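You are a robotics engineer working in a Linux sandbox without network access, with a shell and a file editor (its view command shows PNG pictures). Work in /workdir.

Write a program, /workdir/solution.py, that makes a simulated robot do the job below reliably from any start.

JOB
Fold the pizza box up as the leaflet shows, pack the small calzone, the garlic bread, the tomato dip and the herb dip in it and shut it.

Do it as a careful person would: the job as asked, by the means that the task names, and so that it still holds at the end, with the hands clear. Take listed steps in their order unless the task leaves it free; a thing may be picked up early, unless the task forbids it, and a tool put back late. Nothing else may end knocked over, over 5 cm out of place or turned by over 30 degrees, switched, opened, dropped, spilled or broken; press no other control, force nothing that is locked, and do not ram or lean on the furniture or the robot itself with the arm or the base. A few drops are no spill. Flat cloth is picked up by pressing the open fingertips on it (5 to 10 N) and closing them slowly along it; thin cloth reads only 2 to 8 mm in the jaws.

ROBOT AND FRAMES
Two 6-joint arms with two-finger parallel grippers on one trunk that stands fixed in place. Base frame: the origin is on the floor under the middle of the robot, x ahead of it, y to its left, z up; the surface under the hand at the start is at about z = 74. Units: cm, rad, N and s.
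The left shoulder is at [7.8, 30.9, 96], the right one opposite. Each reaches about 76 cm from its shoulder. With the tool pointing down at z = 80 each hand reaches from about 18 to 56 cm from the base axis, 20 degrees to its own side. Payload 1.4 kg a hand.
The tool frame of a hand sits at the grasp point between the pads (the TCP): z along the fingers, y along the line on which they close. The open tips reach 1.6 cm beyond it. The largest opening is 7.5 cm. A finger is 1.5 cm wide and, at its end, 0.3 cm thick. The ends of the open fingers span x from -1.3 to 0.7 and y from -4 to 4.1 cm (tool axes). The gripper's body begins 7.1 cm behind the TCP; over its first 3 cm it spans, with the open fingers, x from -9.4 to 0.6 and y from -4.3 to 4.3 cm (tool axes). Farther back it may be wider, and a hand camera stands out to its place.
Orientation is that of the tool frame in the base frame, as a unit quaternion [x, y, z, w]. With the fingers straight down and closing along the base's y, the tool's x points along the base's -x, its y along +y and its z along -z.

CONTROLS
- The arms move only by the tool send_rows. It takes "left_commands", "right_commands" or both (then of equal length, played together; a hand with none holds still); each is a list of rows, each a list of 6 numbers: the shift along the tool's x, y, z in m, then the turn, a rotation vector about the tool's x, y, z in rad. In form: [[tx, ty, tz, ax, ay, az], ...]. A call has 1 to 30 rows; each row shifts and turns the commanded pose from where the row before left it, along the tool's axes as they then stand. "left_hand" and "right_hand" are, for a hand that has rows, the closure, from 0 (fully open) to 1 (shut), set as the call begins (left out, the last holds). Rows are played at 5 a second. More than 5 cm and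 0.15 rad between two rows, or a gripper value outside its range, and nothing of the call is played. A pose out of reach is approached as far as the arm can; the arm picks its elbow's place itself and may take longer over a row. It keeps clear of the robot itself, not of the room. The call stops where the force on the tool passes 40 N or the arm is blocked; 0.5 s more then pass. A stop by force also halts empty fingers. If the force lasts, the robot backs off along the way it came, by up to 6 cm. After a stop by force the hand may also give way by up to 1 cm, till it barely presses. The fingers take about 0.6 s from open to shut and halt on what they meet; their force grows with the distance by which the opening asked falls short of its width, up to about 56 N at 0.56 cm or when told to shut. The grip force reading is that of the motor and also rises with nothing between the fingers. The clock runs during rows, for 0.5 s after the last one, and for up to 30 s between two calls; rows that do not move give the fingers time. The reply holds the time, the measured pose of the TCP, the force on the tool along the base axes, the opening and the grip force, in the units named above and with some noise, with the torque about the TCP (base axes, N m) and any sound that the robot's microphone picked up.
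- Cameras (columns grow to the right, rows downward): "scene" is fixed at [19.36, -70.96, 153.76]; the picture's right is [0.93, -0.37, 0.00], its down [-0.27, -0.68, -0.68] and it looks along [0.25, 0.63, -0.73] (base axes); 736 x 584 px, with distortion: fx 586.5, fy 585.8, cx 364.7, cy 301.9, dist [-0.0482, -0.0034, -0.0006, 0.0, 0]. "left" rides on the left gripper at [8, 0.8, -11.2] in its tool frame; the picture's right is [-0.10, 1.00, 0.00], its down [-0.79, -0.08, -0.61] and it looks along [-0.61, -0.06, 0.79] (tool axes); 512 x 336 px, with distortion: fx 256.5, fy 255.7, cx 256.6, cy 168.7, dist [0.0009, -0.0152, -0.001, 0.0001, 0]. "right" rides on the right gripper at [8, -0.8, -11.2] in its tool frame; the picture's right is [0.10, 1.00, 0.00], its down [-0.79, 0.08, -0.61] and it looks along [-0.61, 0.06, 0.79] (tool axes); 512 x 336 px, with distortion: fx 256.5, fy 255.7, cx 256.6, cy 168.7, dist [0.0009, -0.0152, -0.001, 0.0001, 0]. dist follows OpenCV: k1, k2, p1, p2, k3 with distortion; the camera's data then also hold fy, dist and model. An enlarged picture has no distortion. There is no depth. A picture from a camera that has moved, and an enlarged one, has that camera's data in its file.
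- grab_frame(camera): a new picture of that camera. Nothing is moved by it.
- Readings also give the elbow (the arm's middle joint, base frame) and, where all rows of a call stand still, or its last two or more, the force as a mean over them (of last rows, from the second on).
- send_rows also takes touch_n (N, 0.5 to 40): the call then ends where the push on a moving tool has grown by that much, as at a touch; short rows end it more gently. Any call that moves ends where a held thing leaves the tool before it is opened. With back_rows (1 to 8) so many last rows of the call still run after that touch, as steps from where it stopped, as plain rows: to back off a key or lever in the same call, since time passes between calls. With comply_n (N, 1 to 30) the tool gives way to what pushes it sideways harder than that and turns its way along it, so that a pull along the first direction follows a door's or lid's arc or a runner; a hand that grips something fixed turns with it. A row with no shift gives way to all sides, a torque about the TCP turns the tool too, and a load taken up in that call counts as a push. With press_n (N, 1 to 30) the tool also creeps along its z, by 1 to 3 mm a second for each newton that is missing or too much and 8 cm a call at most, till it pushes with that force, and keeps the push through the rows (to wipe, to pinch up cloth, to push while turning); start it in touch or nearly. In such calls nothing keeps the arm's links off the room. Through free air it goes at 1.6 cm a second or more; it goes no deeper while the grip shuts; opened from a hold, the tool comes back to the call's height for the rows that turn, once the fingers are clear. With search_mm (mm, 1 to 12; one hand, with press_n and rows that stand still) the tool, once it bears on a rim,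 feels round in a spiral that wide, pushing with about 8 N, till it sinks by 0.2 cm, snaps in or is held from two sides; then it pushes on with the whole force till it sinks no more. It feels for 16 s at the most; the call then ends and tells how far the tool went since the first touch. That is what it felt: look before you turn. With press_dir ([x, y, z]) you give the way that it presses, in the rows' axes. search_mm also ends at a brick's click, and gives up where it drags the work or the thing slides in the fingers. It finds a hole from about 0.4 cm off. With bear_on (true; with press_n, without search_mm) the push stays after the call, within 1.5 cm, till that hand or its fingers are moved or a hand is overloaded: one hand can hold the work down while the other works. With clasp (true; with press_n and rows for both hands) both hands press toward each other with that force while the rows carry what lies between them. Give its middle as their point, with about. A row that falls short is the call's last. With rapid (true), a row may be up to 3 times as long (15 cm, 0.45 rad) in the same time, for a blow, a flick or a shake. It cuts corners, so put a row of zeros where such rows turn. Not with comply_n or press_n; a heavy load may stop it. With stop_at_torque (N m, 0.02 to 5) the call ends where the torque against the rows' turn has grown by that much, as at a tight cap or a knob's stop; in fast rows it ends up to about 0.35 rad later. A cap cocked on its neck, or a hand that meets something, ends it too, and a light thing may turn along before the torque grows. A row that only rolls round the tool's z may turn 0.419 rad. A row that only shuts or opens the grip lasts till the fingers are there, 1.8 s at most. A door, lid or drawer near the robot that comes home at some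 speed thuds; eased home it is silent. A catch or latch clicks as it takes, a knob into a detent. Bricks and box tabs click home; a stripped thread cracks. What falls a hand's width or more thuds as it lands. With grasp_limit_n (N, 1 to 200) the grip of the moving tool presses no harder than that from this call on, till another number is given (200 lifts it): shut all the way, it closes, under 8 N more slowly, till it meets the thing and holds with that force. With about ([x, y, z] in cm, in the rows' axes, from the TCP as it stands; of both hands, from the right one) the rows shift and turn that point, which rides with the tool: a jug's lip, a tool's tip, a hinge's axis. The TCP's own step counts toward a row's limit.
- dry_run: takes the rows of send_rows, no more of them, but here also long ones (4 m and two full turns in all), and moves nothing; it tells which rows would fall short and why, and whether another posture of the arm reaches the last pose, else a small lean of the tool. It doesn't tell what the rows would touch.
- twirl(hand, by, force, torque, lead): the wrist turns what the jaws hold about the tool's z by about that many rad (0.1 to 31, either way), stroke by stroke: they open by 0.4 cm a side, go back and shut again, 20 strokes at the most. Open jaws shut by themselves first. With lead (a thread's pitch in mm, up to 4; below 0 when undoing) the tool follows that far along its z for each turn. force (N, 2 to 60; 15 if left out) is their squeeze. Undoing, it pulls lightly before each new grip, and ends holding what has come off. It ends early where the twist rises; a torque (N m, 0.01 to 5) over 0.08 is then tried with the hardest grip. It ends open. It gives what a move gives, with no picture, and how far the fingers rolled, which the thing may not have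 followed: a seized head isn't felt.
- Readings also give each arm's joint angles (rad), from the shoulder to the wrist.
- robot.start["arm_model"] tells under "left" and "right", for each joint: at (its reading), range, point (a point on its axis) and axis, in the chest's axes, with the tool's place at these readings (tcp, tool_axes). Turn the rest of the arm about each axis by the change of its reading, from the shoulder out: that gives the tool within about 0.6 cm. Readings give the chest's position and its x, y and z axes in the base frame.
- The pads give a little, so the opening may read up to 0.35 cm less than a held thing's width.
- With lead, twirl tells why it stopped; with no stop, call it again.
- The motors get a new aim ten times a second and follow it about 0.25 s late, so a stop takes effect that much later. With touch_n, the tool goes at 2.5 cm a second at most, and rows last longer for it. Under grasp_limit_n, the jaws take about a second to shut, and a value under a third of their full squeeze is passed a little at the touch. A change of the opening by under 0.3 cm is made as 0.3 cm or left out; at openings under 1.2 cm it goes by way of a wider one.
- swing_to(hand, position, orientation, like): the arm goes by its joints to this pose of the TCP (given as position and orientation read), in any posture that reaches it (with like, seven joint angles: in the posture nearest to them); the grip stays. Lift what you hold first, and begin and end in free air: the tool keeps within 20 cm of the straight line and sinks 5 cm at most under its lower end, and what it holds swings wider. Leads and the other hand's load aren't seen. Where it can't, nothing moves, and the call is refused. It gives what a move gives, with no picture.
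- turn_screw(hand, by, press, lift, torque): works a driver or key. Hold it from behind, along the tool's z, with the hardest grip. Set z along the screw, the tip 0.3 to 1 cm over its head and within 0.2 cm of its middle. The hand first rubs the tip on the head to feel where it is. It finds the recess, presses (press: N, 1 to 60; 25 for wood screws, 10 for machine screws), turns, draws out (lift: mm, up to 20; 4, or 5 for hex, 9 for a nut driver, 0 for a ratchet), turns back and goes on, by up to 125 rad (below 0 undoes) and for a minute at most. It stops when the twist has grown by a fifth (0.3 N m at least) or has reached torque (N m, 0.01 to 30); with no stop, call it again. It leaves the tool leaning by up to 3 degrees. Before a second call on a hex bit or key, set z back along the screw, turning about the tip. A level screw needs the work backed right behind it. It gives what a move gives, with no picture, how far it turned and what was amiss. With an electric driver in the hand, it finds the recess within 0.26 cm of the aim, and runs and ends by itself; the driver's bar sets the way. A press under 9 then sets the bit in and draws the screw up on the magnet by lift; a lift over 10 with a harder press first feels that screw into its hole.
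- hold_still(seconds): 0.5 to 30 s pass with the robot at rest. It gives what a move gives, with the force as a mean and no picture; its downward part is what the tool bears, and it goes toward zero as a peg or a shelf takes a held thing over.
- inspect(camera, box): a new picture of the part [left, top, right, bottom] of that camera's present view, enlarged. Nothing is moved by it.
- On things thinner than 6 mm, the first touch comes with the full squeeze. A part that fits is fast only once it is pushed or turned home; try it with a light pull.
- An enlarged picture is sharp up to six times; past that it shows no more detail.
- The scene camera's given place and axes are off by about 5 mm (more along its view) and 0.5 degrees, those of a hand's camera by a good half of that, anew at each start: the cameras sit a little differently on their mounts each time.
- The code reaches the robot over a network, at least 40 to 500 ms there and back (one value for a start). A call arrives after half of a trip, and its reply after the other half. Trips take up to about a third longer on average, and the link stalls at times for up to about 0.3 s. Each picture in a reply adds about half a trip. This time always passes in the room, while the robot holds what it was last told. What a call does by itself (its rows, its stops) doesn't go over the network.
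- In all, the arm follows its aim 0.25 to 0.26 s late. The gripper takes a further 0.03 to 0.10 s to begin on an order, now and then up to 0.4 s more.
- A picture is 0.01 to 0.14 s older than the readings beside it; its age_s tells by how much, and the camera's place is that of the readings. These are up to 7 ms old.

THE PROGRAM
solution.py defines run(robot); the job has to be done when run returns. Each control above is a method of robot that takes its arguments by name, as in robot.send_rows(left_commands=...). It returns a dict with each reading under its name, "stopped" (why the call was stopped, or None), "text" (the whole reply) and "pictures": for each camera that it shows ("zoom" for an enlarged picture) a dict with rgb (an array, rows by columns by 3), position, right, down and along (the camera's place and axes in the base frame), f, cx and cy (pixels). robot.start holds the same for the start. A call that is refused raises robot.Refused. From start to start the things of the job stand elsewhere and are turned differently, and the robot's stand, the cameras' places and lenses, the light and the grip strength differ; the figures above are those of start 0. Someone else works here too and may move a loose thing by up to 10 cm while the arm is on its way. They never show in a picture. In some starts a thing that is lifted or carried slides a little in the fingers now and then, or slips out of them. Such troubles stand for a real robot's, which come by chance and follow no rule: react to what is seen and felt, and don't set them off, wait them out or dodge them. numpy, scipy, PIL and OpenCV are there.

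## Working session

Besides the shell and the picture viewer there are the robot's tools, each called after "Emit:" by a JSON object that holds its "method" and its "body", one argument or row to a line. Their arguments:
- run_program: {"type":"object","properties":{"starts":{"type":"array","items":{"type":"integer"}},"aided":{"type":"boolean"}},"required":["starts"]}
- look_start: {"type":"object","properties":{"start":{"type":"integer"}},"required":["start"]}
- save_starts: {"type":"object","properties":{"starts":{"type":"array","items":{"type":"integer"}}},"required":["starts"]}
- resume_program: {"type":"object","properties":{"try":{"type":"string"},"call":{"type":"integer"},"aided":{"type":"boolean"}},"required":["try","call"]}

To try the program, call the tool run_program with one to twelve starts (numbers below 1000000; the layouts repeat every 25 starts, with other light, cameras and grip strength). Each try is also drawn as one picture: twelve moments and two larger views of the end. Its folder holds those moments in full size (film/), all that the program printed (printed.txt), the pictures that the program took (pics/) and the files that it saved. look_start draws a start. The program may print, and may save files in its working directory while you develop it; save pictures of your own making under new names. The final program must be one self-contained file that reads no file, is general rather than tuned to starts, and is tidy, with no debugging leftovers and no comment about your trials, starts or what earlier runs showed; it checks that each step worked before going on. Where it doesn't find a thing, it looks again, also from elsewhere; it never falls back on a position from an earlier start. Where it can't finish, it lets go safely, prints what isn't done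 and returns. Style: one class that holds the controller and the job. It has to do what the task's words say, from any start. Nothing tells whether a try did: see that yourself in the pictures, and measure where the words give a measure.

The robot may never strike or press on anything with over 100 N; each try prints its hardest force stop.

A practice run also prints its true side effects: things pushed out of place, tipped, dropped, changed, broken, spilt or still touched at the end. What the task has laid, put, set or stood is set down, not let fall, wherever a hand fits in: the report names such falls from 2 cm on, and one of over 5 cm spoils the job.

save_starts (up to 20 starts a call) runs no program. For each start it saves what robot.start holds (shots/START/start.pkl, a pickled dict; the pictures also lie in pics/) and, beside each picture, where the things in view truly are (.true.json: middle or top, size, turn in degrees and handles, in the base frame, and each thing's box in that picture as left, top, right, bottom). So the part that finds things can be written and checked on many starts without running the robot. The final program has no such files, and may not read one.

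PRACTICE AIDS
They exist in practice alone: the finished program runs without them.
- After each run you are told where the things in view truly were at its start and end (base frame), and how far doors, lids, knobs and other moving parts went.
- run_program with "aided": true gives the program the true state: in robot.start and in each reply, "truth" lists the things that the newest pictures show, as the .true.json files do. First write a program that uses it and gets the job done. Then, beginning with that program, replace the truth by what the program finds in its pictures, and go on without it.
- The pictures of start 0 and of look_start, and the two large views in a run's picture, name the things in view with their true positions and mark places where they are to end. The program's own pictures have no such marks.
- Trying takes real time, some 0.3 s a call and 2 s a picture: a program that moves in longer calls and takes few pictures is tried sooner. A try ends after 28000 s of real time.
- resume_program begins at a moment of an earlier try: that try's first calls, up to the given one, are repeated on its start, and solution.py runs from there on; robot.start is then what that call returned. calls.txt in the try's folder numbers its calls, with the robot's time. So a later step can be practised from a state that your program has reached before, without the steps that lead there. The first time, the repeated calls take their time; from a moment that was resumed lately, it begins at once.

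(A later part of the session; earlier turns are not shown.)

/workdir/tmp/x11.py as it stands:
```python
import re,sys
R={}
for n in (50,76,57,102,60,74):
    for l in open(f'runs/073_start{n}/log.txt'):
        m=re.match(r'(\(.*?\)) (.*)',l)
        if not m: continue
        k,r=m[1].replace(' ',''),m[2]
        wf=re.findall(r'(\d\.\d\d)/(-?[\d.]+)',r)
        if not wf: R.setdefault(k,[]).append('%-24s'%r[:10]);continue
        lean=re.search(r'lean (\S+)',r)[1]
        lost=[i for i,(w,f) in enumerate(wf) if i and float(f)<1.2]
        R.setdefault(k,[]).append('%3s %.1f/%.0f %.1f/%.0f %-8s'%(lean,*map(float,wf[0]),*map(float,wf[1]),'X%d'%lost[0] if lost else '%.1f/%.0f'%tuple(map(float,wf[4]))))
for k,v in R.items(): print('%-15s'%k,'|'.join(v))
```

```bash
cd /workdir && cat src/e_ways.py
```

```text
    # ------------------------------------------------------------ ways of holding and folding

    def hinge(self, name):
        """The frame of a panel's crease, in the frame of the box."""
        return panel_poses(np.eye(4), self.folds)[PANELS[name].parent] @ PANELS[name].hinge

    def tipped(self, name, angle):
        """The move, in the frame of the box, that lifts a panel over the base's opposite edge."""
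        hinge = PANELS[name].hinge
        move = turn(hinge[:3, 0], -angle, 10 * hinge[:3, 1])
        lowest = self.corners(box=move)[:, 2].min() - self.corners(box=np.eye(4))[:, 2].min()
        return shift(0, 0, max(0, -lowest)) @ move

    def best_aloft(self, name, options):
        """The rear hand's best option, where the front hand tips the box to lift a panel for it."""
        way = self.best(self.rear_hand, options, PANELS)
        tips = [self.tipped(name, angle) for angle in np.linspace(0, way.lift, 11)]
        way.moves = self.box @ tips @ np.linalg.inv(self.box)
        holding = option(way.moves[::10] @ self.goal(self.front_hand))
        way.cost += self.best(self.front_hand, [holding], PANELS, alone=True, frame=np.eye(4)).cost
        return way

    @staticmethod
    def press_options(points, height=CARD, width=OPEN, yaws=range(0, 360, 30), most=36):
        """Both fingertips set down on the card."""
        return [option([shift(x, y, height + z + .55 * abs(sin(lean))) @ turn(UP, yaw) @ finger_pose(0, lean=lean)
                        for z in (3, 0)], width, (lean / most) ** 2)
                for (x, y), yaw, lean in itertools.product(points, yaws, np.linspace(-most, most, 7))]

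    def hold_way(self, hand, options, newtons, work):
        """The best way to press the base down; work tells what the other hand's task costs beside it."""
        least, best = np.inf, None
        for way in self.rate(hand, options, self.solids(), self.box)[:100]:
            if way.cost < least:
                way.cost += work(claimed(self.arms[hand], way.poses[1], -newtons * UP, way.width))
                least, best = min((least, best), (way.cost, way), key=lambda pair: pair[0])
        if least > 25:
            raise RuntimeError('the %s hand cannot hold the box down' % hand)
        self.P('hold %.1f' % least)
        return best

    def raise_options(self):
        """One finger takes the front end of the blank up by its edge, and the hand closes on it."""
        hinge, length, gap = self.hinge('front'), 10.22, 5.0
        options = []
        for along, lean, last, roll in itertools.product((-1.5, 1.5), range(-40, 41, 10), (0, 10), (0, 180)):
            low = .55 * abs(sin(lean)) * UP
            outside = vec(along, -length - .6, 0) + low
            way = [outside + 5 * UP, outside] + [polar(along, a, length) + low for a in (0, 14, 27, 40, 62)]
            poses = [finger_pose(p, 15, lean, roll, gap) for p in way]
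            poses += [finger_pose(polar(along, 75, 7), 12, lean, roll, gap),
                      finger_pose(polar(along, 90 - last, 3), last, lean, roll, gap - 2),
                      finger_pose(polar(along, 90 - last, 3), last, lean, roll)]
            options.append(option(hinge @ poses, gap, lean ** 2 / 300 + (10 - last) / 10, angle=90 - last))
        return options

    def handle_way(self, height, thickness, angle=90, outward=0):
        """The front hand takes the front wall by its faces, with the fingertips leaning outward."""
        hinge, liked = self.hinge('front') @ shift(0, thickness / 2, 0), -outward * np.sign(self.box[0, 0])
        options = [option([hinge @ finger_pose(polar(0, angle, z), 90 - angle, lean, roll) for z in (7.5, height)],
                          3.0, (lean - liked) ** 2 / 200)
                   for lean, roll in itertools.product(range(-20, 21, 10), (0, 180))]
        return self.best(self.front_hand, options, FRONT)

    def side_way(self, name):
        """With the blank tipped, a flat side is taken by its faces and turned up."""
        hinge, length, angle = self.hinge(name), PANELS[name].length, self.folds[name]
        lift = 20 if self.near in name else 40
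        edge = apply(np.linalg.inv(hinge) @ self.tipped(name, lift) @ hinge, polar(0, angle, length))
        options = []
        for along, tilt, lean, roll in itertools.product((-5, 0, 5), range(10, 41, 10), range(-45, 46, 15), (0, 180)):
            askew = 90 - tilt - angle - lift
            if -10 < askew < 49:
                around = finger_pose(edge + along * EX, tilt, lean, roll, 2.6 * sin(askew) / cos(askew))
                around = shift(0, 3 * sin(tilt), -3 * cos(tilt)) @ around
                held = finger_pose(polar(along, 90 - tilt, length - 2.6), tilt, lean, roll)
                away = shift(0, 0, -4.5 / cos(lean))
                way = [around @ away, around, held, turn(EX, 10 - tilt) @ held, held @ away]
                options.append(option(hinge @ way, 4.0, (askew / 35) ** 2 + (lean / 40) ** 2, lift=lift))
        return self.best_aloft(name, options)

    def flatten_way(self):
        """Shut fingers lay the front down again."""
        hinge = self.hinge('front')
        way = ((80, 12), (68, 8.3), (45, 8.3), (22, 8.3), (1, 8.3))
        options = [option([hinge @ finger_pose(polar(along, a, r), tilt * (1 - a / 80), lean, roll) for a, r in way],
                          cost=(tilt ** 2 + lean ** 2) / 2000)
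                   for along, tilt, lean, roll in itertools.product(
                       (-6, 0, 6), (0, 18), (-20, 0, 20), (0, 180, -30, 30, 150, 210))]
        return self.best(self.front_hand, options, FRONT[:3], alone=True)

    def overbend_way(self, name):
        """A side that stands half up is taken by its faces and turned to its crease's end."""
        hinge = self.hinge(name)
        edge = polar(0, self.folds[name], PANELS[name].length)
        options = []
        for along, lean, roll in itertools.product(vec(0, 3, 6) * hinge[1, 0], range(-40, 41, 10), (0, 180)):
            around = finger_pose(vec(along, .7 * edge[1], 1.2), 0, lean, roll)
            held = finger_pose(vec(along, 0, 2), 0, lean, roll)
            turned = [turn(EX, 90 - a) @ held for a in (90, 118, 146, 118, 85)]
            way = [shift(0, 0, 5) @ around, around, *turned, shift(0, 0, 5) @ held]
            options.append(option(hinge @ way, 1.0, (lean / 40) ** 2 + along ** 2 / 200))
        return self.best(self.rear_hand, options, [n for n in PANELS if rides_on(n, name)], alone=True)

    def ear_way(self, name):
        """One finger keeps the front wall down, the other sweeps the ear beside it into the box."""
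        x, y, _ = self.hinge(name)[:3, 3]
        frame, away = shift(x, y, 0) @ turn(UP, 90 * np.sign(x)), -np.sign(x)
        options = []
        for tilt, lean, roll in itertools.product((0, -8, -16), range(-40, 41, 10), (0, 180)):
            over_box = away * cos(roll) < 0
            overhang = max(0, 47 * over_box - away * lean)
            if overhang < 20:
                lead, low = .55 + 4 * sin(overhang), CARD + .55 * abs(sin(lean))
                way = [((3.3, -2.3, z), OPEN) for z in (6, 0)] + [((3.3, 1.7, 0), 3.5)]
                way += [((3.3 * cos(a), 3.3 * sin(a), .8), OPEN) for a in (40, 65, 90, 115, 136, 90)]
                way += [((1.2, 3.3, 6), OPEN)]
                poses = [finger_pose(vec(away * (x + lead), y, z + low - width * sin(tilt)), tilt, lean, roll, width)
                         for (x, y, z), width in way]
                cost = (tilt ** 2 + overhang ** 2 / 2) / 200 + lean ** 2 / 2000 + 1.5 * over_box
                options.append(option(frame @ poses, OPEN, cost))
        return self.best(self.front_hand, options, (name, *FRONT[:3]))

    def sweep_options(self, name, angle, heights):
        """Shut fingers lie against the outside of an ear that is folded by an angle."""
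        face = self.hinge(name) @ turn(EX, -angle)
        normal, (x, z, radius) = face[:3, 2], FINGER_BALLS.T
        options = []
        for pose in UPRIGHT_FINGERS:
            middles = apply(pose, np.c_[x, .8 * radius * np.sign(pose[:3, 1] @ normal), z])
            ahead = np.where(middles[:, 2] < 5.2, middles @ normal + radius, 0)
            k = ahead.argmax()
            if ahead[k] < 1.7:
                place = apply(face, (0, -3.7, -CARD / 2)) - radius[k] * normal - middles[k]
                options.append(option([shift(*place[:2], z) @ pose for z in heights],
                                      cost=ahead[k] ** 2 / 3 + 2 + 2 * pose[2, 2]))
        return options

    def sweep_stages(self, name, end):
        """Rated poses along the sweep of an ear; at the first two the hand also has to get in and out."""
        return [self.rate(self.rear_hand, self.sweep_options(name, angle, (0, 5) if k < 2 else (0,)),
                          self.solids([name]), self.box)[:40]
                for k, angle in enumerate(np.linspace(self.folds[name] - 25, end, 6))]

    def sweep_way(self, name, end, alone=False):
        """Shut fingers sweep a back ear into the box."""
        cost, poses = self.best_chain(self.sweep_stages(name, end), self.claim(self.front_hand, alone))
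        if cost > 9:
            raise RuntimeError('no hand can get at the ' + name)
        return option(poses, cost=cost, hand=self.rear_hand)

    def back_ears_way(self):
        """The front hand presses the base down where it lets the rear hand sweep the back ears in."""
        sweeps = [self.sweep_stages(name, 115) for name in BACK_EARS if self.folds[name] < 40]
        holds = self.press_options([(0, -5), (0, -7.5)], width=0) if all(map(all, sweeps)) else []
        return self.hold_way(self.front_hand, holds, 15,
                             lambda body: sum(self.best_chain(stages, body)[0] for stages in sweeps))

    def roll_options(self, table):
        """One finger rolls the inner wall over the ears while the other backs the front wall."""
        hinge = self.hinge('front')
        return [option([hinge @ finger_pose(vec(along, y, z), tilt, lean, roll, -width)
                        for y, z, tilt, width, _, _ in table], table[0][3], lean ** 2 / 300)
                for along, lean, roll in itertools.product((-1.5, 0, 1.5), range(-30, 31, 10), (0, 180))]

    def roll_way(self, table=TUCK, alone=True):
        return self.best(self.front_hand, self.roll_options(table), FRONT, alone)

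    def lift_way(self):
        """With the box tipped, the flat lid is taken by its flap and raised."""
        options = []
        for lift, askew, bent in itertools.product((18, 26), (15, 30), (0, -20)):
            way = ((lift, -5, 0, askew), (0, 30, 6, 10), (0, 52, 15, bent / 2), (0, 75, 25, bent), (0, 40, 6, 0))
            frames = [self.tipped('flap', t) @ flap_crease(b, l) @ turn(EX, 90 - f) for t, b, l, f in way]
            for along, lean, roll in itertools.product((-4, 0, 4), range(-30, 31, 15), (0, 180)):
                poses = frames @ finger_pose(vec(along, 0, .8), 0, lean, roll)
                around, away = poses[0] @ shift(0, -2 * sin(askew) * cos(roll), 0), shift(0, 0, -5.5 / cos(lean))
                options.append(option([around @ away, around, *poses[1:], poses[-1] @ away], 4.0,
                                      (askew / 35) ** 2 + (lean / 40) ** 2 - bent / 100, lift=lift))
        return self.best_aloft('flap', options)

    def wing_way(self, name):
        """A wing is taken from the flap's end and twisted in by the wrist."""
        options = []
        for lift, lean in itertools.product((0, 6, 12, 18, 24), (90, 75, 60)):
            hinge = self.tipped('flap', lift) @ self.hinge(name)
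            side = np.sign(hinge[0, 3])
            held, away = finger_pose(vec(3 * side, 0, 2.3), 0, side * lean, 90 + 90 * side), shift(0, 0, -5.5)
            turned = [turn(EX, 90 - a) @ held for a in (*np.linspace(self.folds[name], 152, 4), 90)]
            options.append(option(hinge @ [turned[0] @ away, *turned, turned[-1] @ away], 1.0,
                                  abs(75 - lean) / 100 + lift / 15, lift=lift))
        return self.best_aloft('flap', options)

    def flap_way(self):
        """The flap is taken by its faces and bent in, and the lid is left standing off the table."""
        back, lid, flap = (self.folds[name] for name in LID[:3])
        options = []
        for askew, low in itertools.product((0, 20), (0, 10, 20)):
            way = ((back, lid, flap + askew), ((back + low) / 2, 0, 60), (low, 0, 112), (low + 10, 0, 65),
                   (40, 4, 60), (25, 2, 60))
            frames = [flap_crease(b, l) @ turn(EX, 90 - f) for b, l, f in way]
            for along, lean, roll in itertools.product((-3, 0, 3), range(-30, 31, 15), (0, 180)):
                poses = frames @ finger_pose(vec(along, 0, 1.7), 0, lean, roll)
                around, away = poses[0] @ shift(0, -2.5 * sin(askew) * cos(roll), 0), shift(0, 0, -4.5 / cos(lean))
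                options.append(option([around @ away, around, *poses[1:], poses[-1] @ away], 4.0,
                                      (askew / 35) ** 2 + (lean / 40) ** 2 + (20 - low) / 100))
        return self.best(self.rear_hand, options, PANELS)

    def swing_way(self):
        """Shut fingers go behind the lid and swing it over; then they open astride its crease."""
        edge, rows = self.hinge('flap')[:3, 3], [row for row in SWING if sum(row[:2]) > self.lid_angle() - 12]
        way = [(*apply(flap_crease(back, lid), (0, y, -.3))[1:], *rest, 0) for back, lid, y, *rest in rows]
        way += [(*row, STRADDLE) for row in ASTRIDE.values()]
        if len(rows) == len(SWING):
            entry = [(edge[1] + ahead, max(edge[2] - 4.5, 2.5)) for ahead in (3, -3.5)]
        else:
            entry = [(way[0][0] + away, way[0][1] + away) for away in (4, 2)]
        way[:0] = [(y, z, way[0][2], 0, 0, way[0][5]) for y, z in entry]
        forces = [self.box[:3, :3] @ (0, y, z) for *_, y, z, _ in way]
        options = [option([finger_pose(vec(0, y, z), -tilt, lean, roll, -width) for y, z, tilt, *_, width in way],
                          way[0][5], lean ** 2 / 1000, forces=forces)
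                   for lean, roll in itertools.product(range(-30, 31, 10), (0, 180))]
        return self.best(self.rear_hand, options, LID, alone=True)

    def brace_way(self):
        """The hand at the front wall leans out of the lid's way, with one fingertip against that wall."""
        hinge = self.hinge('front')
        grasp = np.linalg.inv(self.box @ hinge) @ self.goal(self.front_hand)
        first, roll = -np.degrees(np.arcsin(grasp[0, 2])), 180 * (grasp[1, 1] < 0)
        way = ((-.2, 2.6, 5), (-.2, 2.6, 25), (-.2, 2.6, 42), (-.2, 2.6, 56), (-4, 4.6, 54), (-9, 7, 42))
        options = [option([hinge @ finger_pose(vec(grasp[0, 3], y, z), tilt, first + (lean - first) * tilt / 56, roll, 3)
                           for y, z, tilt in way], 3.0, lean ** 2 / 300) for lean in range(-25, 26, 5)]
        return self.best(self.front_hand, options, [*PANELS, *ITEMS], alone=True)

    def cradle_way(self):
        """One finger lies on the lid, the other bends the flap in, and both lead it down."""
        creases = [flap_crease(87, max(lid, min(78, self.lid_angle() - 90))) for lid, _, _ in CRADLE]
        tips = [apply(crease, [polar(0, bent - 3, 2.8), (0, 3.6, -CARD / 2)])
                for crease, (_, bent, _) in [(creases[0], (0, self.folds['flap'], 0)), *zip(creases, CRADLE)]]
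        widths = [np.linalg.norm(upper - outer) for outer, upper in tips]
        tilts = [np.degrees(np.arctan2(*(upper - outer)[:0:-1])) for outer, upper in tips]
        options = []
        for lean, roll in itertools.product(range(-20, 21, 10), (0, 180)):
            poses = [finger_pose(outer, tilt, lean, roll, width) for (outer, _), tilt, width in zip(tips, tilts, widths)]
            options.append(option([poses[0] @ shift(0, 0, -6), *poses], 5.0, lean ** 2 / 200,
                                  widths=widths, creases=self.box @ creases))
        return self.best(self.front_hand, options, [*PANELS, *ITEMS], alone=True)

    # ------------------------------------------------------------ ways of moving the food

    @staticmethod
    def grasp_options(item):
        """The hand comes down around an item: a dip is taken by its middle, the domed food by its foot."""
        round_ = len(item.yaws) == 1
        grips = itertools.product([0], range(0, 180, 15)) if round_ else itertools.product(
            (-3, -1.5, 0, 1.5, 3), range(-20, 21, 10))
        options = []
        for (along, yaw), tilt, lean, roll in itertools.product(grips, item.tilts, range(-52, 53, 4), (0, 180)):
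            pose = turn(UP, yaw) @ finger_pose(0, tilt, lean, roll)
            if round_:
                depth = np.interp(abs(lean), (40, 48), (1.3, .5))
                pose = shift(0, 0, 2.4) @ pose @ shift(depth * .6 - .3, 0, depth)
            else:
                pose = shift(along, 0, .55 * abs(sin(lean)) + OPEN / 2 * abs(sin(tilt))) @ pose
            cost = along ** 2 / 2 + (tilt / 8) ** 2 + (lean / 25) ** 2 + (0 if round_ else yaw ** 2 / 100)
            options.append(option([shift(0, 0, 5) @ pose, pose], OPEN, cost))
        return options

    def setting_way(self, name, hand, grasp, target):
        """The hand sets an item down that it has taken at the pose grasp; it may land a little askew."""
        item, options = ITEMS[name], []
        for yaw, lean, tilt in itertools.product(
                range(0, 360, 15 if len(item.yaws) == 1 else 180), range(-24, 25, 6), (-6, 0, 6)):
            askew = spin(np.radians((tilt, lean, 0)), (-.5, 0, .3))
            pose = target @ turn(UP, yaw) @ np.linalg.inv(self.places[name]) @ grasp @ askew
            cost = (lean / 12) ** 2 + (tilt / 5) ** 2 + np.square(difference(grasp, pose)[3:]).sum() / 2
            options.append(option([shift(0, 0, 5) @ pose, pose], item.size[1] + 1.2, cost))
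        return self.best(hand, options, [name], frame=np.eye(4))

    def carrying_way(self, name, hand, grasp, end):
        """The lowest way on which the hand takes an item from the pose grasp to above the pose end."""
        arm, size, shares = self.arms[hand], ITEMS[name].size, np.linspace(0, 1, 25)
        yaw, options = yaw_of(end @ np.linalg.inv(grasp)), []
        step = difference(grasp, turn(UP, -yaw, end[:3, 3]) @ end)
        for around in (yaw, yaw - 360 * np.sign(yaw)):
            straight = [nudge(nudge(grasp, step * share), np.radians(np.r_[0, 0, 0, around * share * UP]))
                        for share in shares]
            for bow, height, rising in itertools.product(
                    range(-21, 22, 7), (2, 5, 7.5, 10, 14, 18, 22), (0, .2, .4, .6)):
                heights = np.interp(shares, (rising - .2, rising, .61, 1), (2, height, height, min(height, 7.5)))
                poses = np.array(straight)
                poses[:, :3, 3] += np.c_[bow * np.sin(np.pi * shares), heights] @ [unit(np.cross(UP, step[:3])), UP]
                options.append(option(poses, size[1], heights.mean() / 3 + abs(bow) / 20))
        a, b, _ = size / 2 - 1.5
        middles = list(itertools.product((-a, 0, a), (-b, b), [1.5]))
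        arm.load = np.c_[apply(np.linalg.inv(grasp) @ self.places[name], middles), np.full(6, 1.5)]
        try:
            return self.best(hand, options, [name], frame=np.eye(4))
        finally:
            arm.load = arm.load[:0]

    def moving_way(self, name, hand, target):
        """The best grasp of an item from which there are ways to carry it and to set it down."""
        for way in self.rate(hand, self.grasp_options(ITEMS[name]), self.solids([name]), self.places[name])[:60]:
            with contextlib.suppress(RuntimeError):
                way.setting = self.setting_way(name, hand, way.poses[1], target)
                way.carrying = self.carrying_way(name, hand, way.poses[1], way.setting.poses[1])
                self.P('carry', name, '%.1f %.1f %.1f' % (way.cost, way.setting.cost, way.carrying.cost), way.carrying.poses[::6, 2, 3] - TABLE)
                return way
        raise RuntimeError('no hand can get at the ' + name)
```

```bash
cd /workdir && sed -n 1,560p src/f_steps.py
```

```text
    # ------------------------------------------------------------ holding and sliding the box

    def press(self, way, newtons):
        self.travel(way.hand, way.poses[0], way.width)
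        self.follow(way.hand, way.poses[1], pace=.7)
        for force in (3, newtons):
            self.push(way.hand, -force * UP)

    def lift_off(self, hand):
        self.push(hand, 0)
        self.follow(hand, shift(0, 0, 3) @ self.goal(hand))

    def hold_down(self, *plans):
        """The rear hand presses on the base where it leaves the front hand room for all its plans."""
        for left in range(3, -1, -1):
            if self.arms[self.rear_hand].force.any():
                return
            if not left:
                raise RuntimeError('the box does not stay in its place')
            box, holds = self.box, self.press_options(itertools.product((-3, 0, 3), (0, 4)))
            works = [self.rate(self.front_hand, options, self.solids(FRONT), box) for options in plans]
            way = self.hold_way(self.rear_hand, holds, 22,
                                lambda body: sum(self.best_beside(ways, body)[0] for ways in works))
            self.rest(self.front_hand)
            self.press(way, 22)
            self.look(self.front_hand)
            if np.linalg.norm(difference(box, self.box)) > 2.5:
                self.lift_off(self.rear_hand)

    def take(self, hand, squeeze=200):
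        """Shuts the hand on a panel."""
        if self.pinch(hand, squeeze) < .1:
            raise RuntimeError('the fingers have missed the card')

    def hold_front(self, height=1.5):
        """The front hand takes the box by its rolled wall."""
        if self.holder is None:
            way = self.handle_way(height, .7)
            self.travel(way.hand, way.poses[0], way.width)
            self.settle(way.hand, .3)
            self.follow(way.hand, way.poses[1])
            self.settle(way.hand)
            self.take(way.hand)
            self.holder, self.held_at = way.hand, way.poses[1]

    def let_go(self, rise, width=OPEN):
        hand, self.holder = self.holder, None
        self.release(hand, width)
        self.back_off(hand, rise)

    def room_at(self, place, aloft):
        """How much room the box has at a place, among the things and on the table."""
        box = on_table(*place)
        poses = panel_poses(box, self.folds)
        rim = np.vstack([apply(poses[name], strewn(panel.corners, 1.5)[0]) for name, panel in PANELS.items()])
        rooms = [block_distance(solid, rim).min() - 1.5 for solid in [*self.things.values(), *ROBOT_BODY]]
        return min(*rooms, rim[:, 0].min() - (20 if aloft else 14),
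                   self.corners(['base'], box)[:, 0].min() + 1.5 - self.table_edge)

    def best_place(self, liked, plans, aloft):
        """A place near the liked one (x, y, yaw) to which the box can slide and where the plans work."""
        arm, here = self.arms[self.holder], self.state()[:3]
        box, goal, grasp = self.box, arm.goal, np.linalg.inv(self.box) @ self.pose(self.holder)
        if self.front_hand == 'left':
            liked = liked[0], -liked[1], np.sign(here[2]) * 180 - liked[2]
        steps, squeezed = vec(1.5, 2.5, 4), min(-1, self.room_at(here, False) - .5)

        @functools.cache
        def work(offset):
            try:
                self.box = on_table(*liked + steps * offset)
                held = self.best(self.holder, [option([grasp])], PANELS, alone=True)
                arm.goal = held.q[0]
                return held.cost + sum(plan().cost for plan in plans)
            except RuntimeError:
                return np.inf
            finally:
                self.box, arm.goal = box, goal

        @functools.cache
        def cost(offset):
            place = liked + steps * offset
            lack = max(0, -self.room_at(place, aloft))
            if lack > 1 or any(self.room_at(on_way, False) < squeezed for on_way in np.linspace(here, place, 6)[1:-1]):
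                return np.inf
            return work(offset) + 6 * lack + np.square(offset).sum() / 15

        def around(offset, most=1):
            return [tuple(np.add(offset, step)) for step in itertools.product((-1, 0, 1), repeat=3)
                    if 0 < np.abs(step).sum() <= most]

        def risk(offset):
            return 1.5 * np.isinf(list(map(work, around(offset)))).sum()

        offsets = sorted(itertools.product(range(-4, 9), range(-8, 7), range(-8, 7)),
                         key=lambda offset: np.linalg.norm(offset) + 3 * np.mod(offset, 2).sum())
        best = better = next((offset for offset in offsets if cost(offset) < np.inf), None)
        if best is None:
            raise RuntimeError('there is no place for the box where the hands can work on it')
        while better:
            best, least = better, cost(better) + risk(better) - .1
            better = next((offset for offset in sorted(around(best, 3 if risk(best) else 1), key=cost)
                           if cost(offset) < least and cost(offset) + risk(offset) < least), None)
        self.P('place', liked + steps * best, 'cost %.1f+%.1f' % (cost(best), risk(best)), work.cache_info().currsize)
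        return on_table(*liked + steps * best)

    def bring(self, liked, *plans, aloft=False):
        """The holding hand slides the box to where the plans work; returns the way of the first."""
        hand, target = self.holder, self.best_place(liked, plans, aloft)
        for _ in range(2):
            if np.linalg.norm(difference(self.box, target) * np.repeat([1, 30], 3)) > 1.5:
                self.rest(OTHER[hand])
                self.held_at = target @ np.linalg.inv(self.box) @ self.goal(hand)
                self.follow(hand, self.held_at, 0, pace=1)
                self.settle(hand, .3)
                self.box = target
                self.look(OTHER[hand])
        return plans[0]()

    def take_aloft(self, way):
        """The holding hand tips the box, and the other closes on a panel."""
        box, moves = self.box, way.moves
        if way.lift:
            self.rest(way.hand)
            self.together({self.holder: moves @ self.held_at})
            self.settle(self.holder, .3)
        try:
            self.box = moves[-1] @ box
            self.travel(way.hand, way.poses[0], OPEN)
        finally:
            self.box = box
        self.settle(way.hand, .5)
        self.follow(way.hand, way.poses[1])
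        self.settle(way.hand, .3)
        self.note('around', way.hand, pic=True)
        self.take(way.hand)

    def until(self, least):
        """Counts the attempts while a crease is folded less than it should be."""
        for attempt in range(5):
            short = [name for name, angle in least.items() if self.folds[name] < angle - attempt]
            if not short:
                return
            if attempt < 4:
                yield attempt
        raise RuntimeError('the %s does not stay folded' % short[0])

    # ------------------------------------------------------------ folding the tray

    def raise_front(self):
        """Takes the front end of the blank up, and ends with the front hand shut on it."""
        hand = self.front_hand
        self.hold_down(self.raise_options())
        for _ in range(4):
            way, inward = self.best(hand, self.raise_options(), FRONT), self.box[:3, 1]
            over, planted, at_edge = way.poses[:3]
            if self.folds['front'] < 5:
                self.travel(hand, over, way.width)
                self.follow(hand, shift(0, 0, .9) @ planted)
                self.settle(hand)
                for loosening in (True, False):
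                    self.follow(hand, planted, -3 * UP, pace=.3)
                    self.follow(hand, at_edge, 5 * inward - 3 * UP, pace=.15)
                    self.note('edge', hand)
                    if loosening:
                        self.follow(hand, [shift(0, 0, z) @ at_edge for z in (1.6, .6)], 5 * inward, pace=.5)
                        self.follow(hand, shift(0, 0, .6) @ planted, 0, pace=.3)
            else:
                self.travel(hand, shift(-1.5 * inward) @ over, way.width)
                self.follow(hand, shift(.5 * UP - 1.5 * inward) @ planted)
                self.settle(hand)
                self.follow(hand, shift(.5 * UP + .5 * inward) @ at_edge, 5 * inward, pace=.5)
            self.follow(hand, way.poses[3:6], 5 * inward, pace=.8)
            self.follow(hand, way.poses[6:-1], 2 * inward)
            self.note('upright', hand, pic=True)
            if self.pinch(hand) > .1:
                self.follow(hand, way.poses[-1], 0)
                self.folds['front'], self.holder, self.held_at = way.angle, hand, way.poses[-1]
                return
            self.look(hand, 'front')
        raise RuntimeError('the front wall does not come up')

    def take_blank(self):
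        """The front hand takes the blank by its raised front end, to slide it about."""
        self.raise_front()
        self.lift_off(self.rear_hand)
        self.look(self.rear_hand, 'front')

    def lean_outward(self):
        """Takes a new hold on the front wall, from which the blank can be tipped away from the robot."""
        self.rest(self.rear_hand)
        way = self.handle_way(3, 0, 80, 20)
        self.release(way.hand, 1.3)
        self.follow(way.hand, way.poses[1])
        self.settle(way.hand, .3)
        self.take(way.hand)
        self.held_at = way.poses[1]
        self.look(self.rear_hand)

    def start_sides(self):
        """Flat sides cannot be picked up, so the blank is tipped by its front wall to crease them."""
        for side in (self.far, self.near):
            name = side + ' side'
            for _ in self.until({name: 32}):
                if self.holder is None:
                    self.take_blank()
                if side == self.near:
                    self.lean_outward()
                way = self.bring((39, -9, 10), lambda: self.side_way(name), aloft=side == self.near)
                self.take_aloft(way)
                moves = way.moves
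                askew = difference(moves[-1] @ way.poses[2], way.poses[1])
                along = [nudge(move @ way.poses[2], askew * share ** 4)
                         for move, share in zip(moves, np.linspace(0, 1, len(moves)))]
                self.together({self.holder: moves[::-1] @ self.held_at, way.hand: along[::-1]})
                self.follow(way.hand, way.poses[3])
                self.wait(2)
                self.follow(way.hand, way.poses[2])
                self.release(way.hand)
                self.follow(way.hand, way.poses[4])
                self.push(self.holder, -10 * UP)
                self.push(self.holder, 0)
                self.folds.update({name: 43, side + ' front ear': -10})
                self.look(way.hand, name)

    def lay_front_down(self, plan, liked):
        """Leaves the blank with its front end flat, at a place where the plan works."""
        hand = self.front_hand
        if self.holder is None and not feasible(plan):
            self.take_blank()
        if self.holder == hand:
            self.bring(liked, plan, self.flatten_way)
            self.rest(self.rear_hand)
            self.let_go(9)
            self.folds['front'] = 45
            self.look(hand, 'front')
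        for _ in range(3):
            if self.folds['front'] < 22:
                return
            way = self.flatten_way()
            self.rest(self.rear_hand)
            self.travel(hand, way.poses[0], 0)
            self.follow(hand, way.poses[1:], pace=1.2)
            self.push(hand, -8 * UP)
            self.lift_off(hand)
            self.folds['front'] = 14
            self.look(hand, 'front')
        raise RuntimeError('the front wall does not lie down')

    def raise_side(self, side):
        """Bends a side over till it stays upright, and holds it while its front ear is folded in."""
        name, ear, hand = side + ' side', side + ' front ear', self.rear_hand
        for _ in self.until({name: 74, ear: 60}):
            self.lay_front_down(lambda: self.overbend_way(name), (39, -9, 10))
            self.rest(self.front_hand)
            way = self.overbend_way(name)
            self.travel(hand, way.poses[0], OPEN)
            self.follow(hand, way.poses[1])
            self.settle(hand, .3)
            self.take(hand)
            if self.folds[name] < 78:
                self.follow(hand, way.poses[2:5 if self.folds[ear] < 30 else 4], -3 * UP)
                self.wait(15)
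                self.note('over', hand, pic=True)
                self.follow(hand, way.poses[5], 0)
                self.folds[side + ' back ear'] -= 5
            self.follow(hand, way.poses[6], -5 * UP)
            self.folds[name], self.holder = 85, hand
            self.held_at = shift((self.pose(hand) - way.poses[6])[2, 3] * UP) @ way.poses[6]
            self.follow(hand, self.held_at, -3 * UP)
            self.look(self.front_hand, name)
            if self.folds[ear] < 60:
                ahead = {self.near: lambda: self.overbend_way(self.far + ' side'),
                         self.far: lambda: self.sweep_way(self.near + ' back ear', 115, alone=True)}
                self.bring((39, -3, 21), lambda: self.ear_way(ear), ahead[side])
                self.fold_front_ear(ear)
            self.let_go(5, 4)
            self.rest(hand)
            self.look(self.front_hand, name, ear)

    def fold_front_ear(self, name):
        hand = self.front_hand
        self.push(self.holder, -10 * UP)
        self.look(hand)
        way = self.ear_way(name)
        self.travel(hand, way.poses[0], OPEN)
        self.follow(hand, shift(1.5 * UP) @ way.poses[1])
        self.settle(hand, .3)
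        self.follow(hand, way.poses[1], -2 * UP, pace=.5)
        self.push(hand, -8 * UP)
        self.follow(hand, way.poses[2], width=3.5, pace=3)
        self.follow(hand, way.poses[3:-2], 0, OPEN, pace=1.2)
        self.settle(hand, .4)
        self.wait(2)
        self.note('ear', hand, pic=True)
        self.note('by', self.holder)
        self.follow(hand, way.poses[-2:])
        self.folds[name] = 78

    def sweep(self, name, way, seconds):
        hand = way.hand
        self.travel(hand, shift(5 * UP) @ way.poses[0], 0)
        self.follow(hand, way.poses[:-1])
        self.follow(hand, way.poses[-1], pace=.7)
        self.settle(hand, .2)
        self.wait(seconds)
        self.note('swept', hand, pic=True)
        self.follow(hand, [*way.poses[-2:0:-1], shift(5 * UP) @ way.poses[1]])

    def raise_sides(self):
        for side in (self.near, self.far):
            self.raise_side(side)

    def fold_back_ears(self):
        for _ in self.until(dict.fromkeys(BACK_EARS, 40)):
            self.lay_front_down(self.back_ears_way, (41, -3, 21))
            self.rest(self.rear_hand)
            self.press(self.back_ears_way(), 15)
            self.look(self.rear_hand)
            for name in BACK_EARS:
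                if self.folds[name] < 40:
                    self.sweep(name, self.sweep_way(name, 115), 1)
                    self.folds[name] = 60
            self.look(self.rear_hand, *BACK_EARS)
            self.lift_off(self.front_hand)

    def stroke(self, table):
        """Leads the front hand through a table of places, openings and forces at the front wall."""
        way = self.roll_way(table, alone=False)
        self.travel(way.hand, way.poses[0], way.width)
        forces = np.array([self.box[:3, :3] @ (0, y, z) for *_, y, z in table])
        for width, rows in itertools.groupby(range(1, len(table)), lambda k: table[k][3]):
            rows = list(rows)
            self.follow(way.hand, way.poses[rows], forces[rows], width, pace=1)
        width = self.pinch(way.hand, rows=6)
        self.note('stroke', way.hand, pic=True)
        return width

    def seat_tabs(self):
        """With the rolled wall between the fingers, draws its inner side down till the tabs click."""
        hand = self.front_hand
        for _ in range(9):
            self.release(hand, 1.5)
            self.follow(hand, shift(0, 0, TABLE + 2.2 - apply(self.goal(hand), TIP * UP)[2]) @ self.goal(hand))
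            self.settle(hand, .4)
            width = self.pinch(hand, 8, rows=8)
            self.note('held %.1f N' % self.reading[hand + '_finger_force'], hand, pic=True)
            if width > 1.15:
                self.pinch(hand, rows=6)
                continue
            for newtons in (12, 20, 26, 32):
                if self.clicks < 2:
                    self.push(hand, -newtons * UP)
            self.note('seat', hand, pic=True)
            self.pulls += 1
            if self.tabs_are_in():
                return

    def tabs_are_in(self):
        """A click between two calls goes unheard, so a wall that stands after six pulls counts too."""
        return self.clicks >= 2 or self.pulls >= 6

    def look_at_front(self):
        square = dict.fromkeys(FRONT + SIDES, 90)
        if self.clicks < 2:
            self.look(self.front_hand, *FRONT[:3])
        else:
            self.folds.update(square)
            self.look(self.front_hand, 'front')
        if self.folds['front'] < 82:
            self.clicks = self.pulls = 0
        if self.tabs_are_in():
            self.folds.update(square)

    def crease_front(self):
        """Bends the front wall up against the ears, and slides the box to where it can be rolled."""
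        self.raise_front()
        hand, hinge = self.front_hand, self.box @ self.hinge('front')
        self.follow(hand, turn(hinge[:3, 0], self.folds['front'] - 94, hinge[:3, 3]) @ self.held_at)
        self.wait(5)
        self.follow(hand, self.held_at)
        self.lift_off(self.rear_hand)
        self.bring((39, -5, 12), self.roll_way, lambda: self.roll_way(RETUCK))
        self.rest(self.rear_hand)
        self.let_go(9)
        self.folds['front'] = 52
        self.look(hand, 'front')

    def roll_front(self):
        """Raises the front wall, rolls the inner wall over the ears and seats its tabs."""
        hand = self.front_hand
        for _ in range(8):
            if self.folds['front'] > 82:
                self.press_wall_top()
            if self.tabs_are_in():
                return
            rolled = self.folds['top'] + self.folds['inner']
            if rolled < 28 and self.folds['front'] < 42:
                self.crease_front()
                continue
            table = HOOK if rolled < 28 else TUCK if rolled < 56 else RETUCK
            if not feasible(lambda: self.roll_way(table, alone=False)):
                self.lift_off(self.rear_hand)
            self.hold_down(*map(self.roll_options, {table, TUCK}))
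            width = self.stroke(table)
            if table == HOOK:
                self.release(hand)
                self.back_off(hand, 6)
                self.folds['top'] = 42
                self.look(hand, 'front', 'top')
                continue
            if .6 < width < 2.2 and self.tip(hand)[2] < TABLE + 3:
                self.seat_tabs()
            self.release(hand, 4)
            self.back_off(hand, 8)
            self.look_at_front()
        raise RuntimeError('the tabs do not go into their slots')

    def press_wall_top(self):
        """Presses the seated tabs fully home."""
        hand = self.front_hand
        if self.arms[self.rear_hand].force.any():
            self.lift_off(self.rear_hand)
        self.rest(self.rear_hand)
        way = self.best(hand, self.press_options([(0, -9.6)], 5.3, OPEN, (90, 270), 18), FRONT)
        self.travel(hand, way.poses[0], OPEN)
        self.follow(hand, shift(.7 * UP) @ way.poses[1])
        self.settle(hand)
        self.follow(hand, way.poses[1], pace=.5)
        for newtons in (10, 18, 26):
            self.push(hand, -newtons * UP)
        self.note('top', hand, pic=True)
        self.lift_off(hand)
        self.look_at_front()

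    # ------------------------------------------------------------ creasing the lid

    def set_back_ears(self):
        """The back wall gets past the ears only if these stay square."""
        for name in BACK_EARS:
            for attempt in self.until({name: 87}):
                self.hold_front()
                way = self.bring((39, -3, 20), lambda: self.sweep_way(name, 158))
                self.push(self.holder, -8 * UP)
                self.sweep(name, way, 10 + 5 * attempt)
                self.folds[name] = 90
                self.look(way.hand, name)

    def raise_lid(self):
        hand = self.rear_hand
        for _ in range(3):
            if self.hinge('flap')[2, 3] > 7:
                return
            self.hold_front()
            way = self.bring((43, -17, 19), self.lift_way, aloft=True)
            self.take_aloft(way)
            moves = way.moves
            down = [nudge(way.poses[1], difference(*way.poses[1:3]) * share) for share in np.linspace(0, 1, len(moves))]
            self.together({self.holder: moves[::-1] @ self.held_at, hand: down})
            self.push(self.holder, -10 * UP)
            self.follow(hand, way.poses[3:5], [self.box[:3, :3] @ polar(0, a, 2) for a in (115, 85)])
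            self.wait(5)
            self.note('up', hand, pic=True)
            self.follow(hand, way.poses[[3, 5]], 0)
            self.release(hand)
            self.follow(hand, way.poses[6])
            self.folds.update(back=20, lid=20)
            self.look(hand, 'back', 'lid')
        raise RuntimeError('the lid does not stay up')

    def fold_wings(self):
        hand = self.rear_hand
        for name, liked in ((self.far + ' wing', (43, -17, 19)), (self.near + ' wing', (44, -20, 17))):
            for attempt in self.until({name: 81}):
                self.raise_lid()
                self.hold_front()
                way = self.bring(liked, lambda: self.wing_way(name), aloft=True)
                self.take_aloft(way)
                self.push(self.holder, -8 * UP)
                self.follow(hand, way.poses[2:5])
                self.settle(hand, .3)
                self.wait(12 + 6 * attempt)
                self.note('over', hand, pic=True)
                self.follow(hand, way.poses[5])
                self.release(hand, 4)
                self.follow(hand, way.poses[6])
                self.back_off(hand, 2)
                self.follow(self.holder, self.held_at, pace=1)
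                self.folds[name] = 88
                self.look(hand, 'back', 'lid', name)

    def fold_flap(self):
        hand = self.rear_hand
        for _ in self.until({'flap': 45}):
            self.raise_lid()
            self.hold_front()
            way = self.bring((40, -12, 13), self.flap_way, aloft=True)
            self.push(self.holder, -8 * UP)
            self.travel(hand, way.poses[0], OPEN)
            self.follow(hand, way.poses[1])
            self.settle(hand, .3)
            self.take(hand)
            self.follow(hand, way.poses[2:4])
            self.settle(hand, .3)
            self.wait(8)
            self.note('over', hand, pic=True)
            self.follow(hand, way.poses[4:7])
            self.release(hand)
            self.follow(hand, way.poses[7])
            self.folds.update(back=10, lid=20, flap=58)
            self.look(hand, *LID[:3])
        self.hold_front()
        self.bring_for_shutting()
        self.let_go(6, 3)
        self.rest(hand)
        self.look(self.front_hand, 'back', 'lid')

    # ------------------------------------------------------------ packing

    def pick(self, name, hand, target):
        """Takes an item lightly, so that it can be set down at the target; returns the way there."""
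        item = ITEMS[name]
        for again in range(4):
            before = self.places[name]
            self.locate(name, hand)
            steady = again and apart(before, self.places[name]) < .6
            way = self.moving_way(name, hand, target)
            self.travel(hand, way.poses[0], OPEN)
            self.settle(hand, .25)
            seen = self.spot(name, self.view(hand))
            if (2 if seen is None else apart(seen, self.places[name])) > (2.5 if steady else 1.3):
                continue
            self.follow(hand, way.poses[1], pace=1)
            self.settle(hand, .2)
            width = self.pinch(hand, item.squeeze, rows=12)
            self.note('picked %.1f N' % self.reading[hand + '_finger_force'], hand)
            if item.size[1] - 2 < width < item.size[1] + 1.2:
                return way
            self.release(hand)
            self.follow(hand, way.poses[0])
        raise RuntimeError('the %s cannot be taken' % name)

    def move_item(self, name, hand, target):
        """Picks an item up and sets it down at a pose, unless it slips out on the way."""
        self.rest(OTHER[hand])
        way = self.pick(name, hand, target)
        width = self.reading[hand + '_grip_width']
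        above, down = way.setting.poses
        route = np.concatenate([way.poses[1:], way.carrying.poses, [shift(0, 0, 1.2) @ down]])
        try:
            for poses in (route[1], route[2:-1], route[-1]):
                self.follow(hand, poses, pace=2.5)
                self.settle(hand, .3)
                if self.reading[hand + '_grip_width'] < width - 2:
                    self.grip(hand, OPEN)
                    return self.lift_off(hand)
            self.follow(hand, shift(0, 0, -.1) @ down, pace=.4)
        except RuntimeError:
            reached = np.linalg.norm((route - self.pose(hand))[:, :3, 3], axis=1).argmin()
```

```bash
cd /workdir && cat dev/x11.py; cat dev/build.py; cat dev/sub.py
```

```text
def run(robot):
    s = Dev(robot); ITEMS['calzone'].seen_at = 1.3
    try:
        s.calibrate(); s.find_things(); s.mark('calibrate'); s.mark('find_things')
        h = s.side_of('calzone'); arm = s.arms[h]; sh = arm.point[0]
        s.move_item('garlic bread', h, s.box @ shift(0, 24, CARD) @ turn(UP, yaw_of(s.places['garlic bread']) - yaw_of(s.box)))
        home = s.places['calzone'].copy(); home[:2, 3] = s.places['board'][:2, 3]
        far = apart(s.places['calzone'], shift(sh)) > 53
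        if far: home[:2, 3] = s.places['calzone'][:2, 3] + (0 if apart(s.places['calzone'], shift(sh)) < 59 else home[:2, 3] - s.places['calzone'][:2, 3])
        want = 45 if far else 0
        C = [(0, 0, t, z) for z in (0, .5) for t in (0, -10, 10)] + [(0, 0, 0, 1), (0, 0, -20, 0), (0, 0, 20, 0), (0, 0, 5, 0)]
        C += [(a, y, t, 0) for a, y in ((1.5, 0), (1.5, 20), (2.5, 0), (2.5, 22), (3.1, 30)) for t in (0, -10, 8)]
        def wf(): return '%.2f/%.1f' % (s.reading[h + '_grip_width'], s.reading[h + '_finger_force'])
        P = s.P
        for along, yaw, tilt, z in C:
            try:
                s.P = lambda *a: P(*a) if a[0] == '!!' and 0 else None
                s.locate('calzone', h); pl = s.places['calzone']; sg = np.sign(pl[:3, 0] @ (sh - pl[:3, 3]))
                mid = -2.6 + np.sqrt(5.2 ** 2 - (along + 1.9 * sin(yaw)) ** 2) / 2
                opts = []
                for lean, roll in itertools.product(range(-48, 49, 4), (0, 180)):
                    pose = turn(UP, -sg * yaw) @ finger_pose(0, tilt, lean, roll)
                    low = min((apply(pose, (x, 0, TIP)) for x in (-.5, .5)), key=lambda p: p[2]) * min(1, abs(lean) / 12)
                    pose = shift(sg * along - low[0], mid - low[1], .55 * abs(sin(lean)) + 3 * abs(sin(tilt))) @ pose
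                    opts.append(option([shift(0, 0, 4) @ pose, pose], OPEN, (abs(lean) - want) ** 2 / 50, lean=lean, roll=roll))
                ways = s.rate(h, opts, s.solids(['calzone']), pl)
                if not ways: P((along, yaw, tilt, z), 'no way', pl[:3, 3], yaw_of(pl)); continue
                way = ways[0]; out = [(along, yaw, tilt, z), 'lean %.0f fl%.0f' % (np.degrees(np.arcsin(way.poses[1][2, 0])), pl[2, 3] - TABLE)]
                s.travel(h, way.poses[0], OPEN); s.follow(h, shift(0, 0, .9) @ way.poses[1], pace=1); s.settle(h, .25)
                s.follow(h, way.poses[1], width=6.2, pace=.4); z0 = s.pose(h)[2, 3] - way.poses[1][2, 3]
                s.push(h, -4 * UP); z1 = s.pose(h)[2, 3] - way.poses[1][2, 3]; f1 = s.reading[h + '_wrist_force'][2]
                arm.goal, arm.force, arm.trim = s.joints(h), np.zeros(3), np.zeros(6); s.grip(h, 6.2, rows=1)
                if z: s.follow(h, shift(0, 0, z) @ s.goal(h)); s.settle(h, .1)
                z2 = s.pose(h)[2, 3] - way.poses[1][2, 3]
                out += ['z %.2f %.2f(%.0fN) %.2f(%.0fN)' % (z0, z1, f1, z2, s.reading[h + '_wrist_force'][2])]
                s.grip(h, 4.5, rows=8, grasp_limit_n=8); out.append(wf())
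                s.grip(h, 2.8, rows=8, grasp_limit_n=6); out.append(wf())
                s.call('grab_frame', camera=h); out.append('#%d' % s.calls); g = s.goal(h)
                up = shift(0, 0, 2) @ g
                s.follow(h, up); out += ['up', wf()]
                d = unit(pl[:3, 0] * sg) * 5
                s.follow(h, [shift(d) @ up, up, shift(d) @ up, up], pace=2.5); out += ['mv', wf()]
                s.wait(6); out += ['6s', wf()]
                if s.reading[h + '_finger_force'] > 1.5:
                    back = shift((home - pl)[:3, 3]) @ turn(UP, np.clip((yaw_of(home) - yaw_of(pl) + sg * yaw + 180) % 360 - 180, -15, 15), pl[:3, 3])
                    try: s.follow(h, back @ up); g = back @ g; s.set_place('calzone', back @ pl)
                    except RuntimeError: out.append('noback')
                    s.follow(h, shift(0, 0, .2) @ g, pace=.7); out.append(wf())
                s.release(h); s.follow(h, shift(0, 0, 5) @ g)
                P(*out)
            except (RuntimeError, robot.Refused) as e:
                P((along, yaw, tilt, z), 'ERR', e); Job.stand_clear(s)
        s.P = P
    except Exception:
        s.__dict__.pop('P', None); s.failed(); s.P('CRASH')
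    finally:
        for n, o in (('views', VIEWS), ('sent', SENT), ('marks', s.marks), ('pics', s.pics)): pickle.dump(o, open(n + '.pkl', 'wb'))
# usage: build.py LASTSTEP [rundir-prefix mark]...
import sys,glob,pickle,base64,zlib
src=''.join(open(f).read() for f in sorted(glob.glob('/workdir/src/[a-y]_*.py')))
state=[]
for r,mark in zip(sys.argv[2::2],sys.argv[3::2]):
    d=sorted(glob.glob('/workdir/runs/%s*'%r))[0];m=pickle.loads(pickle.load(open(d+'/marks.pkl','rb'))[mark])
    m['reading']={k:v for k,v in m['reading'].items() if k not in('pictures','truth')}
    state.append(base64.b64encode(zlib.compress(pickle.dumps(m))).decode());print(d.split('/')[-1],'call',m['calls'])
open('/workdir/solution.py','w').write(src+'\nLAST=%r\n'%sys.argv[1]+open('/workdir/dev/dev.py').read()+'\nSTATE=%r\n'%state)
def sub(p,*pairs):
    p='/workdir/'+p;s=open(p).read()
    for a,b in zip(pairs[::2],pairs[1::2]):
        assert s.count(a)==1,(a,s.count(a));s=s.replace(a,b)
    open(p,'w').write(s)
def put(p,start,end,text):
    p='/workdir/'+p;s=open(p).read();a=s.index(start);b=s.index(end,a+1) if end else len(s)
    open(p,'w').write(s[:a]+text+s[b:])
```

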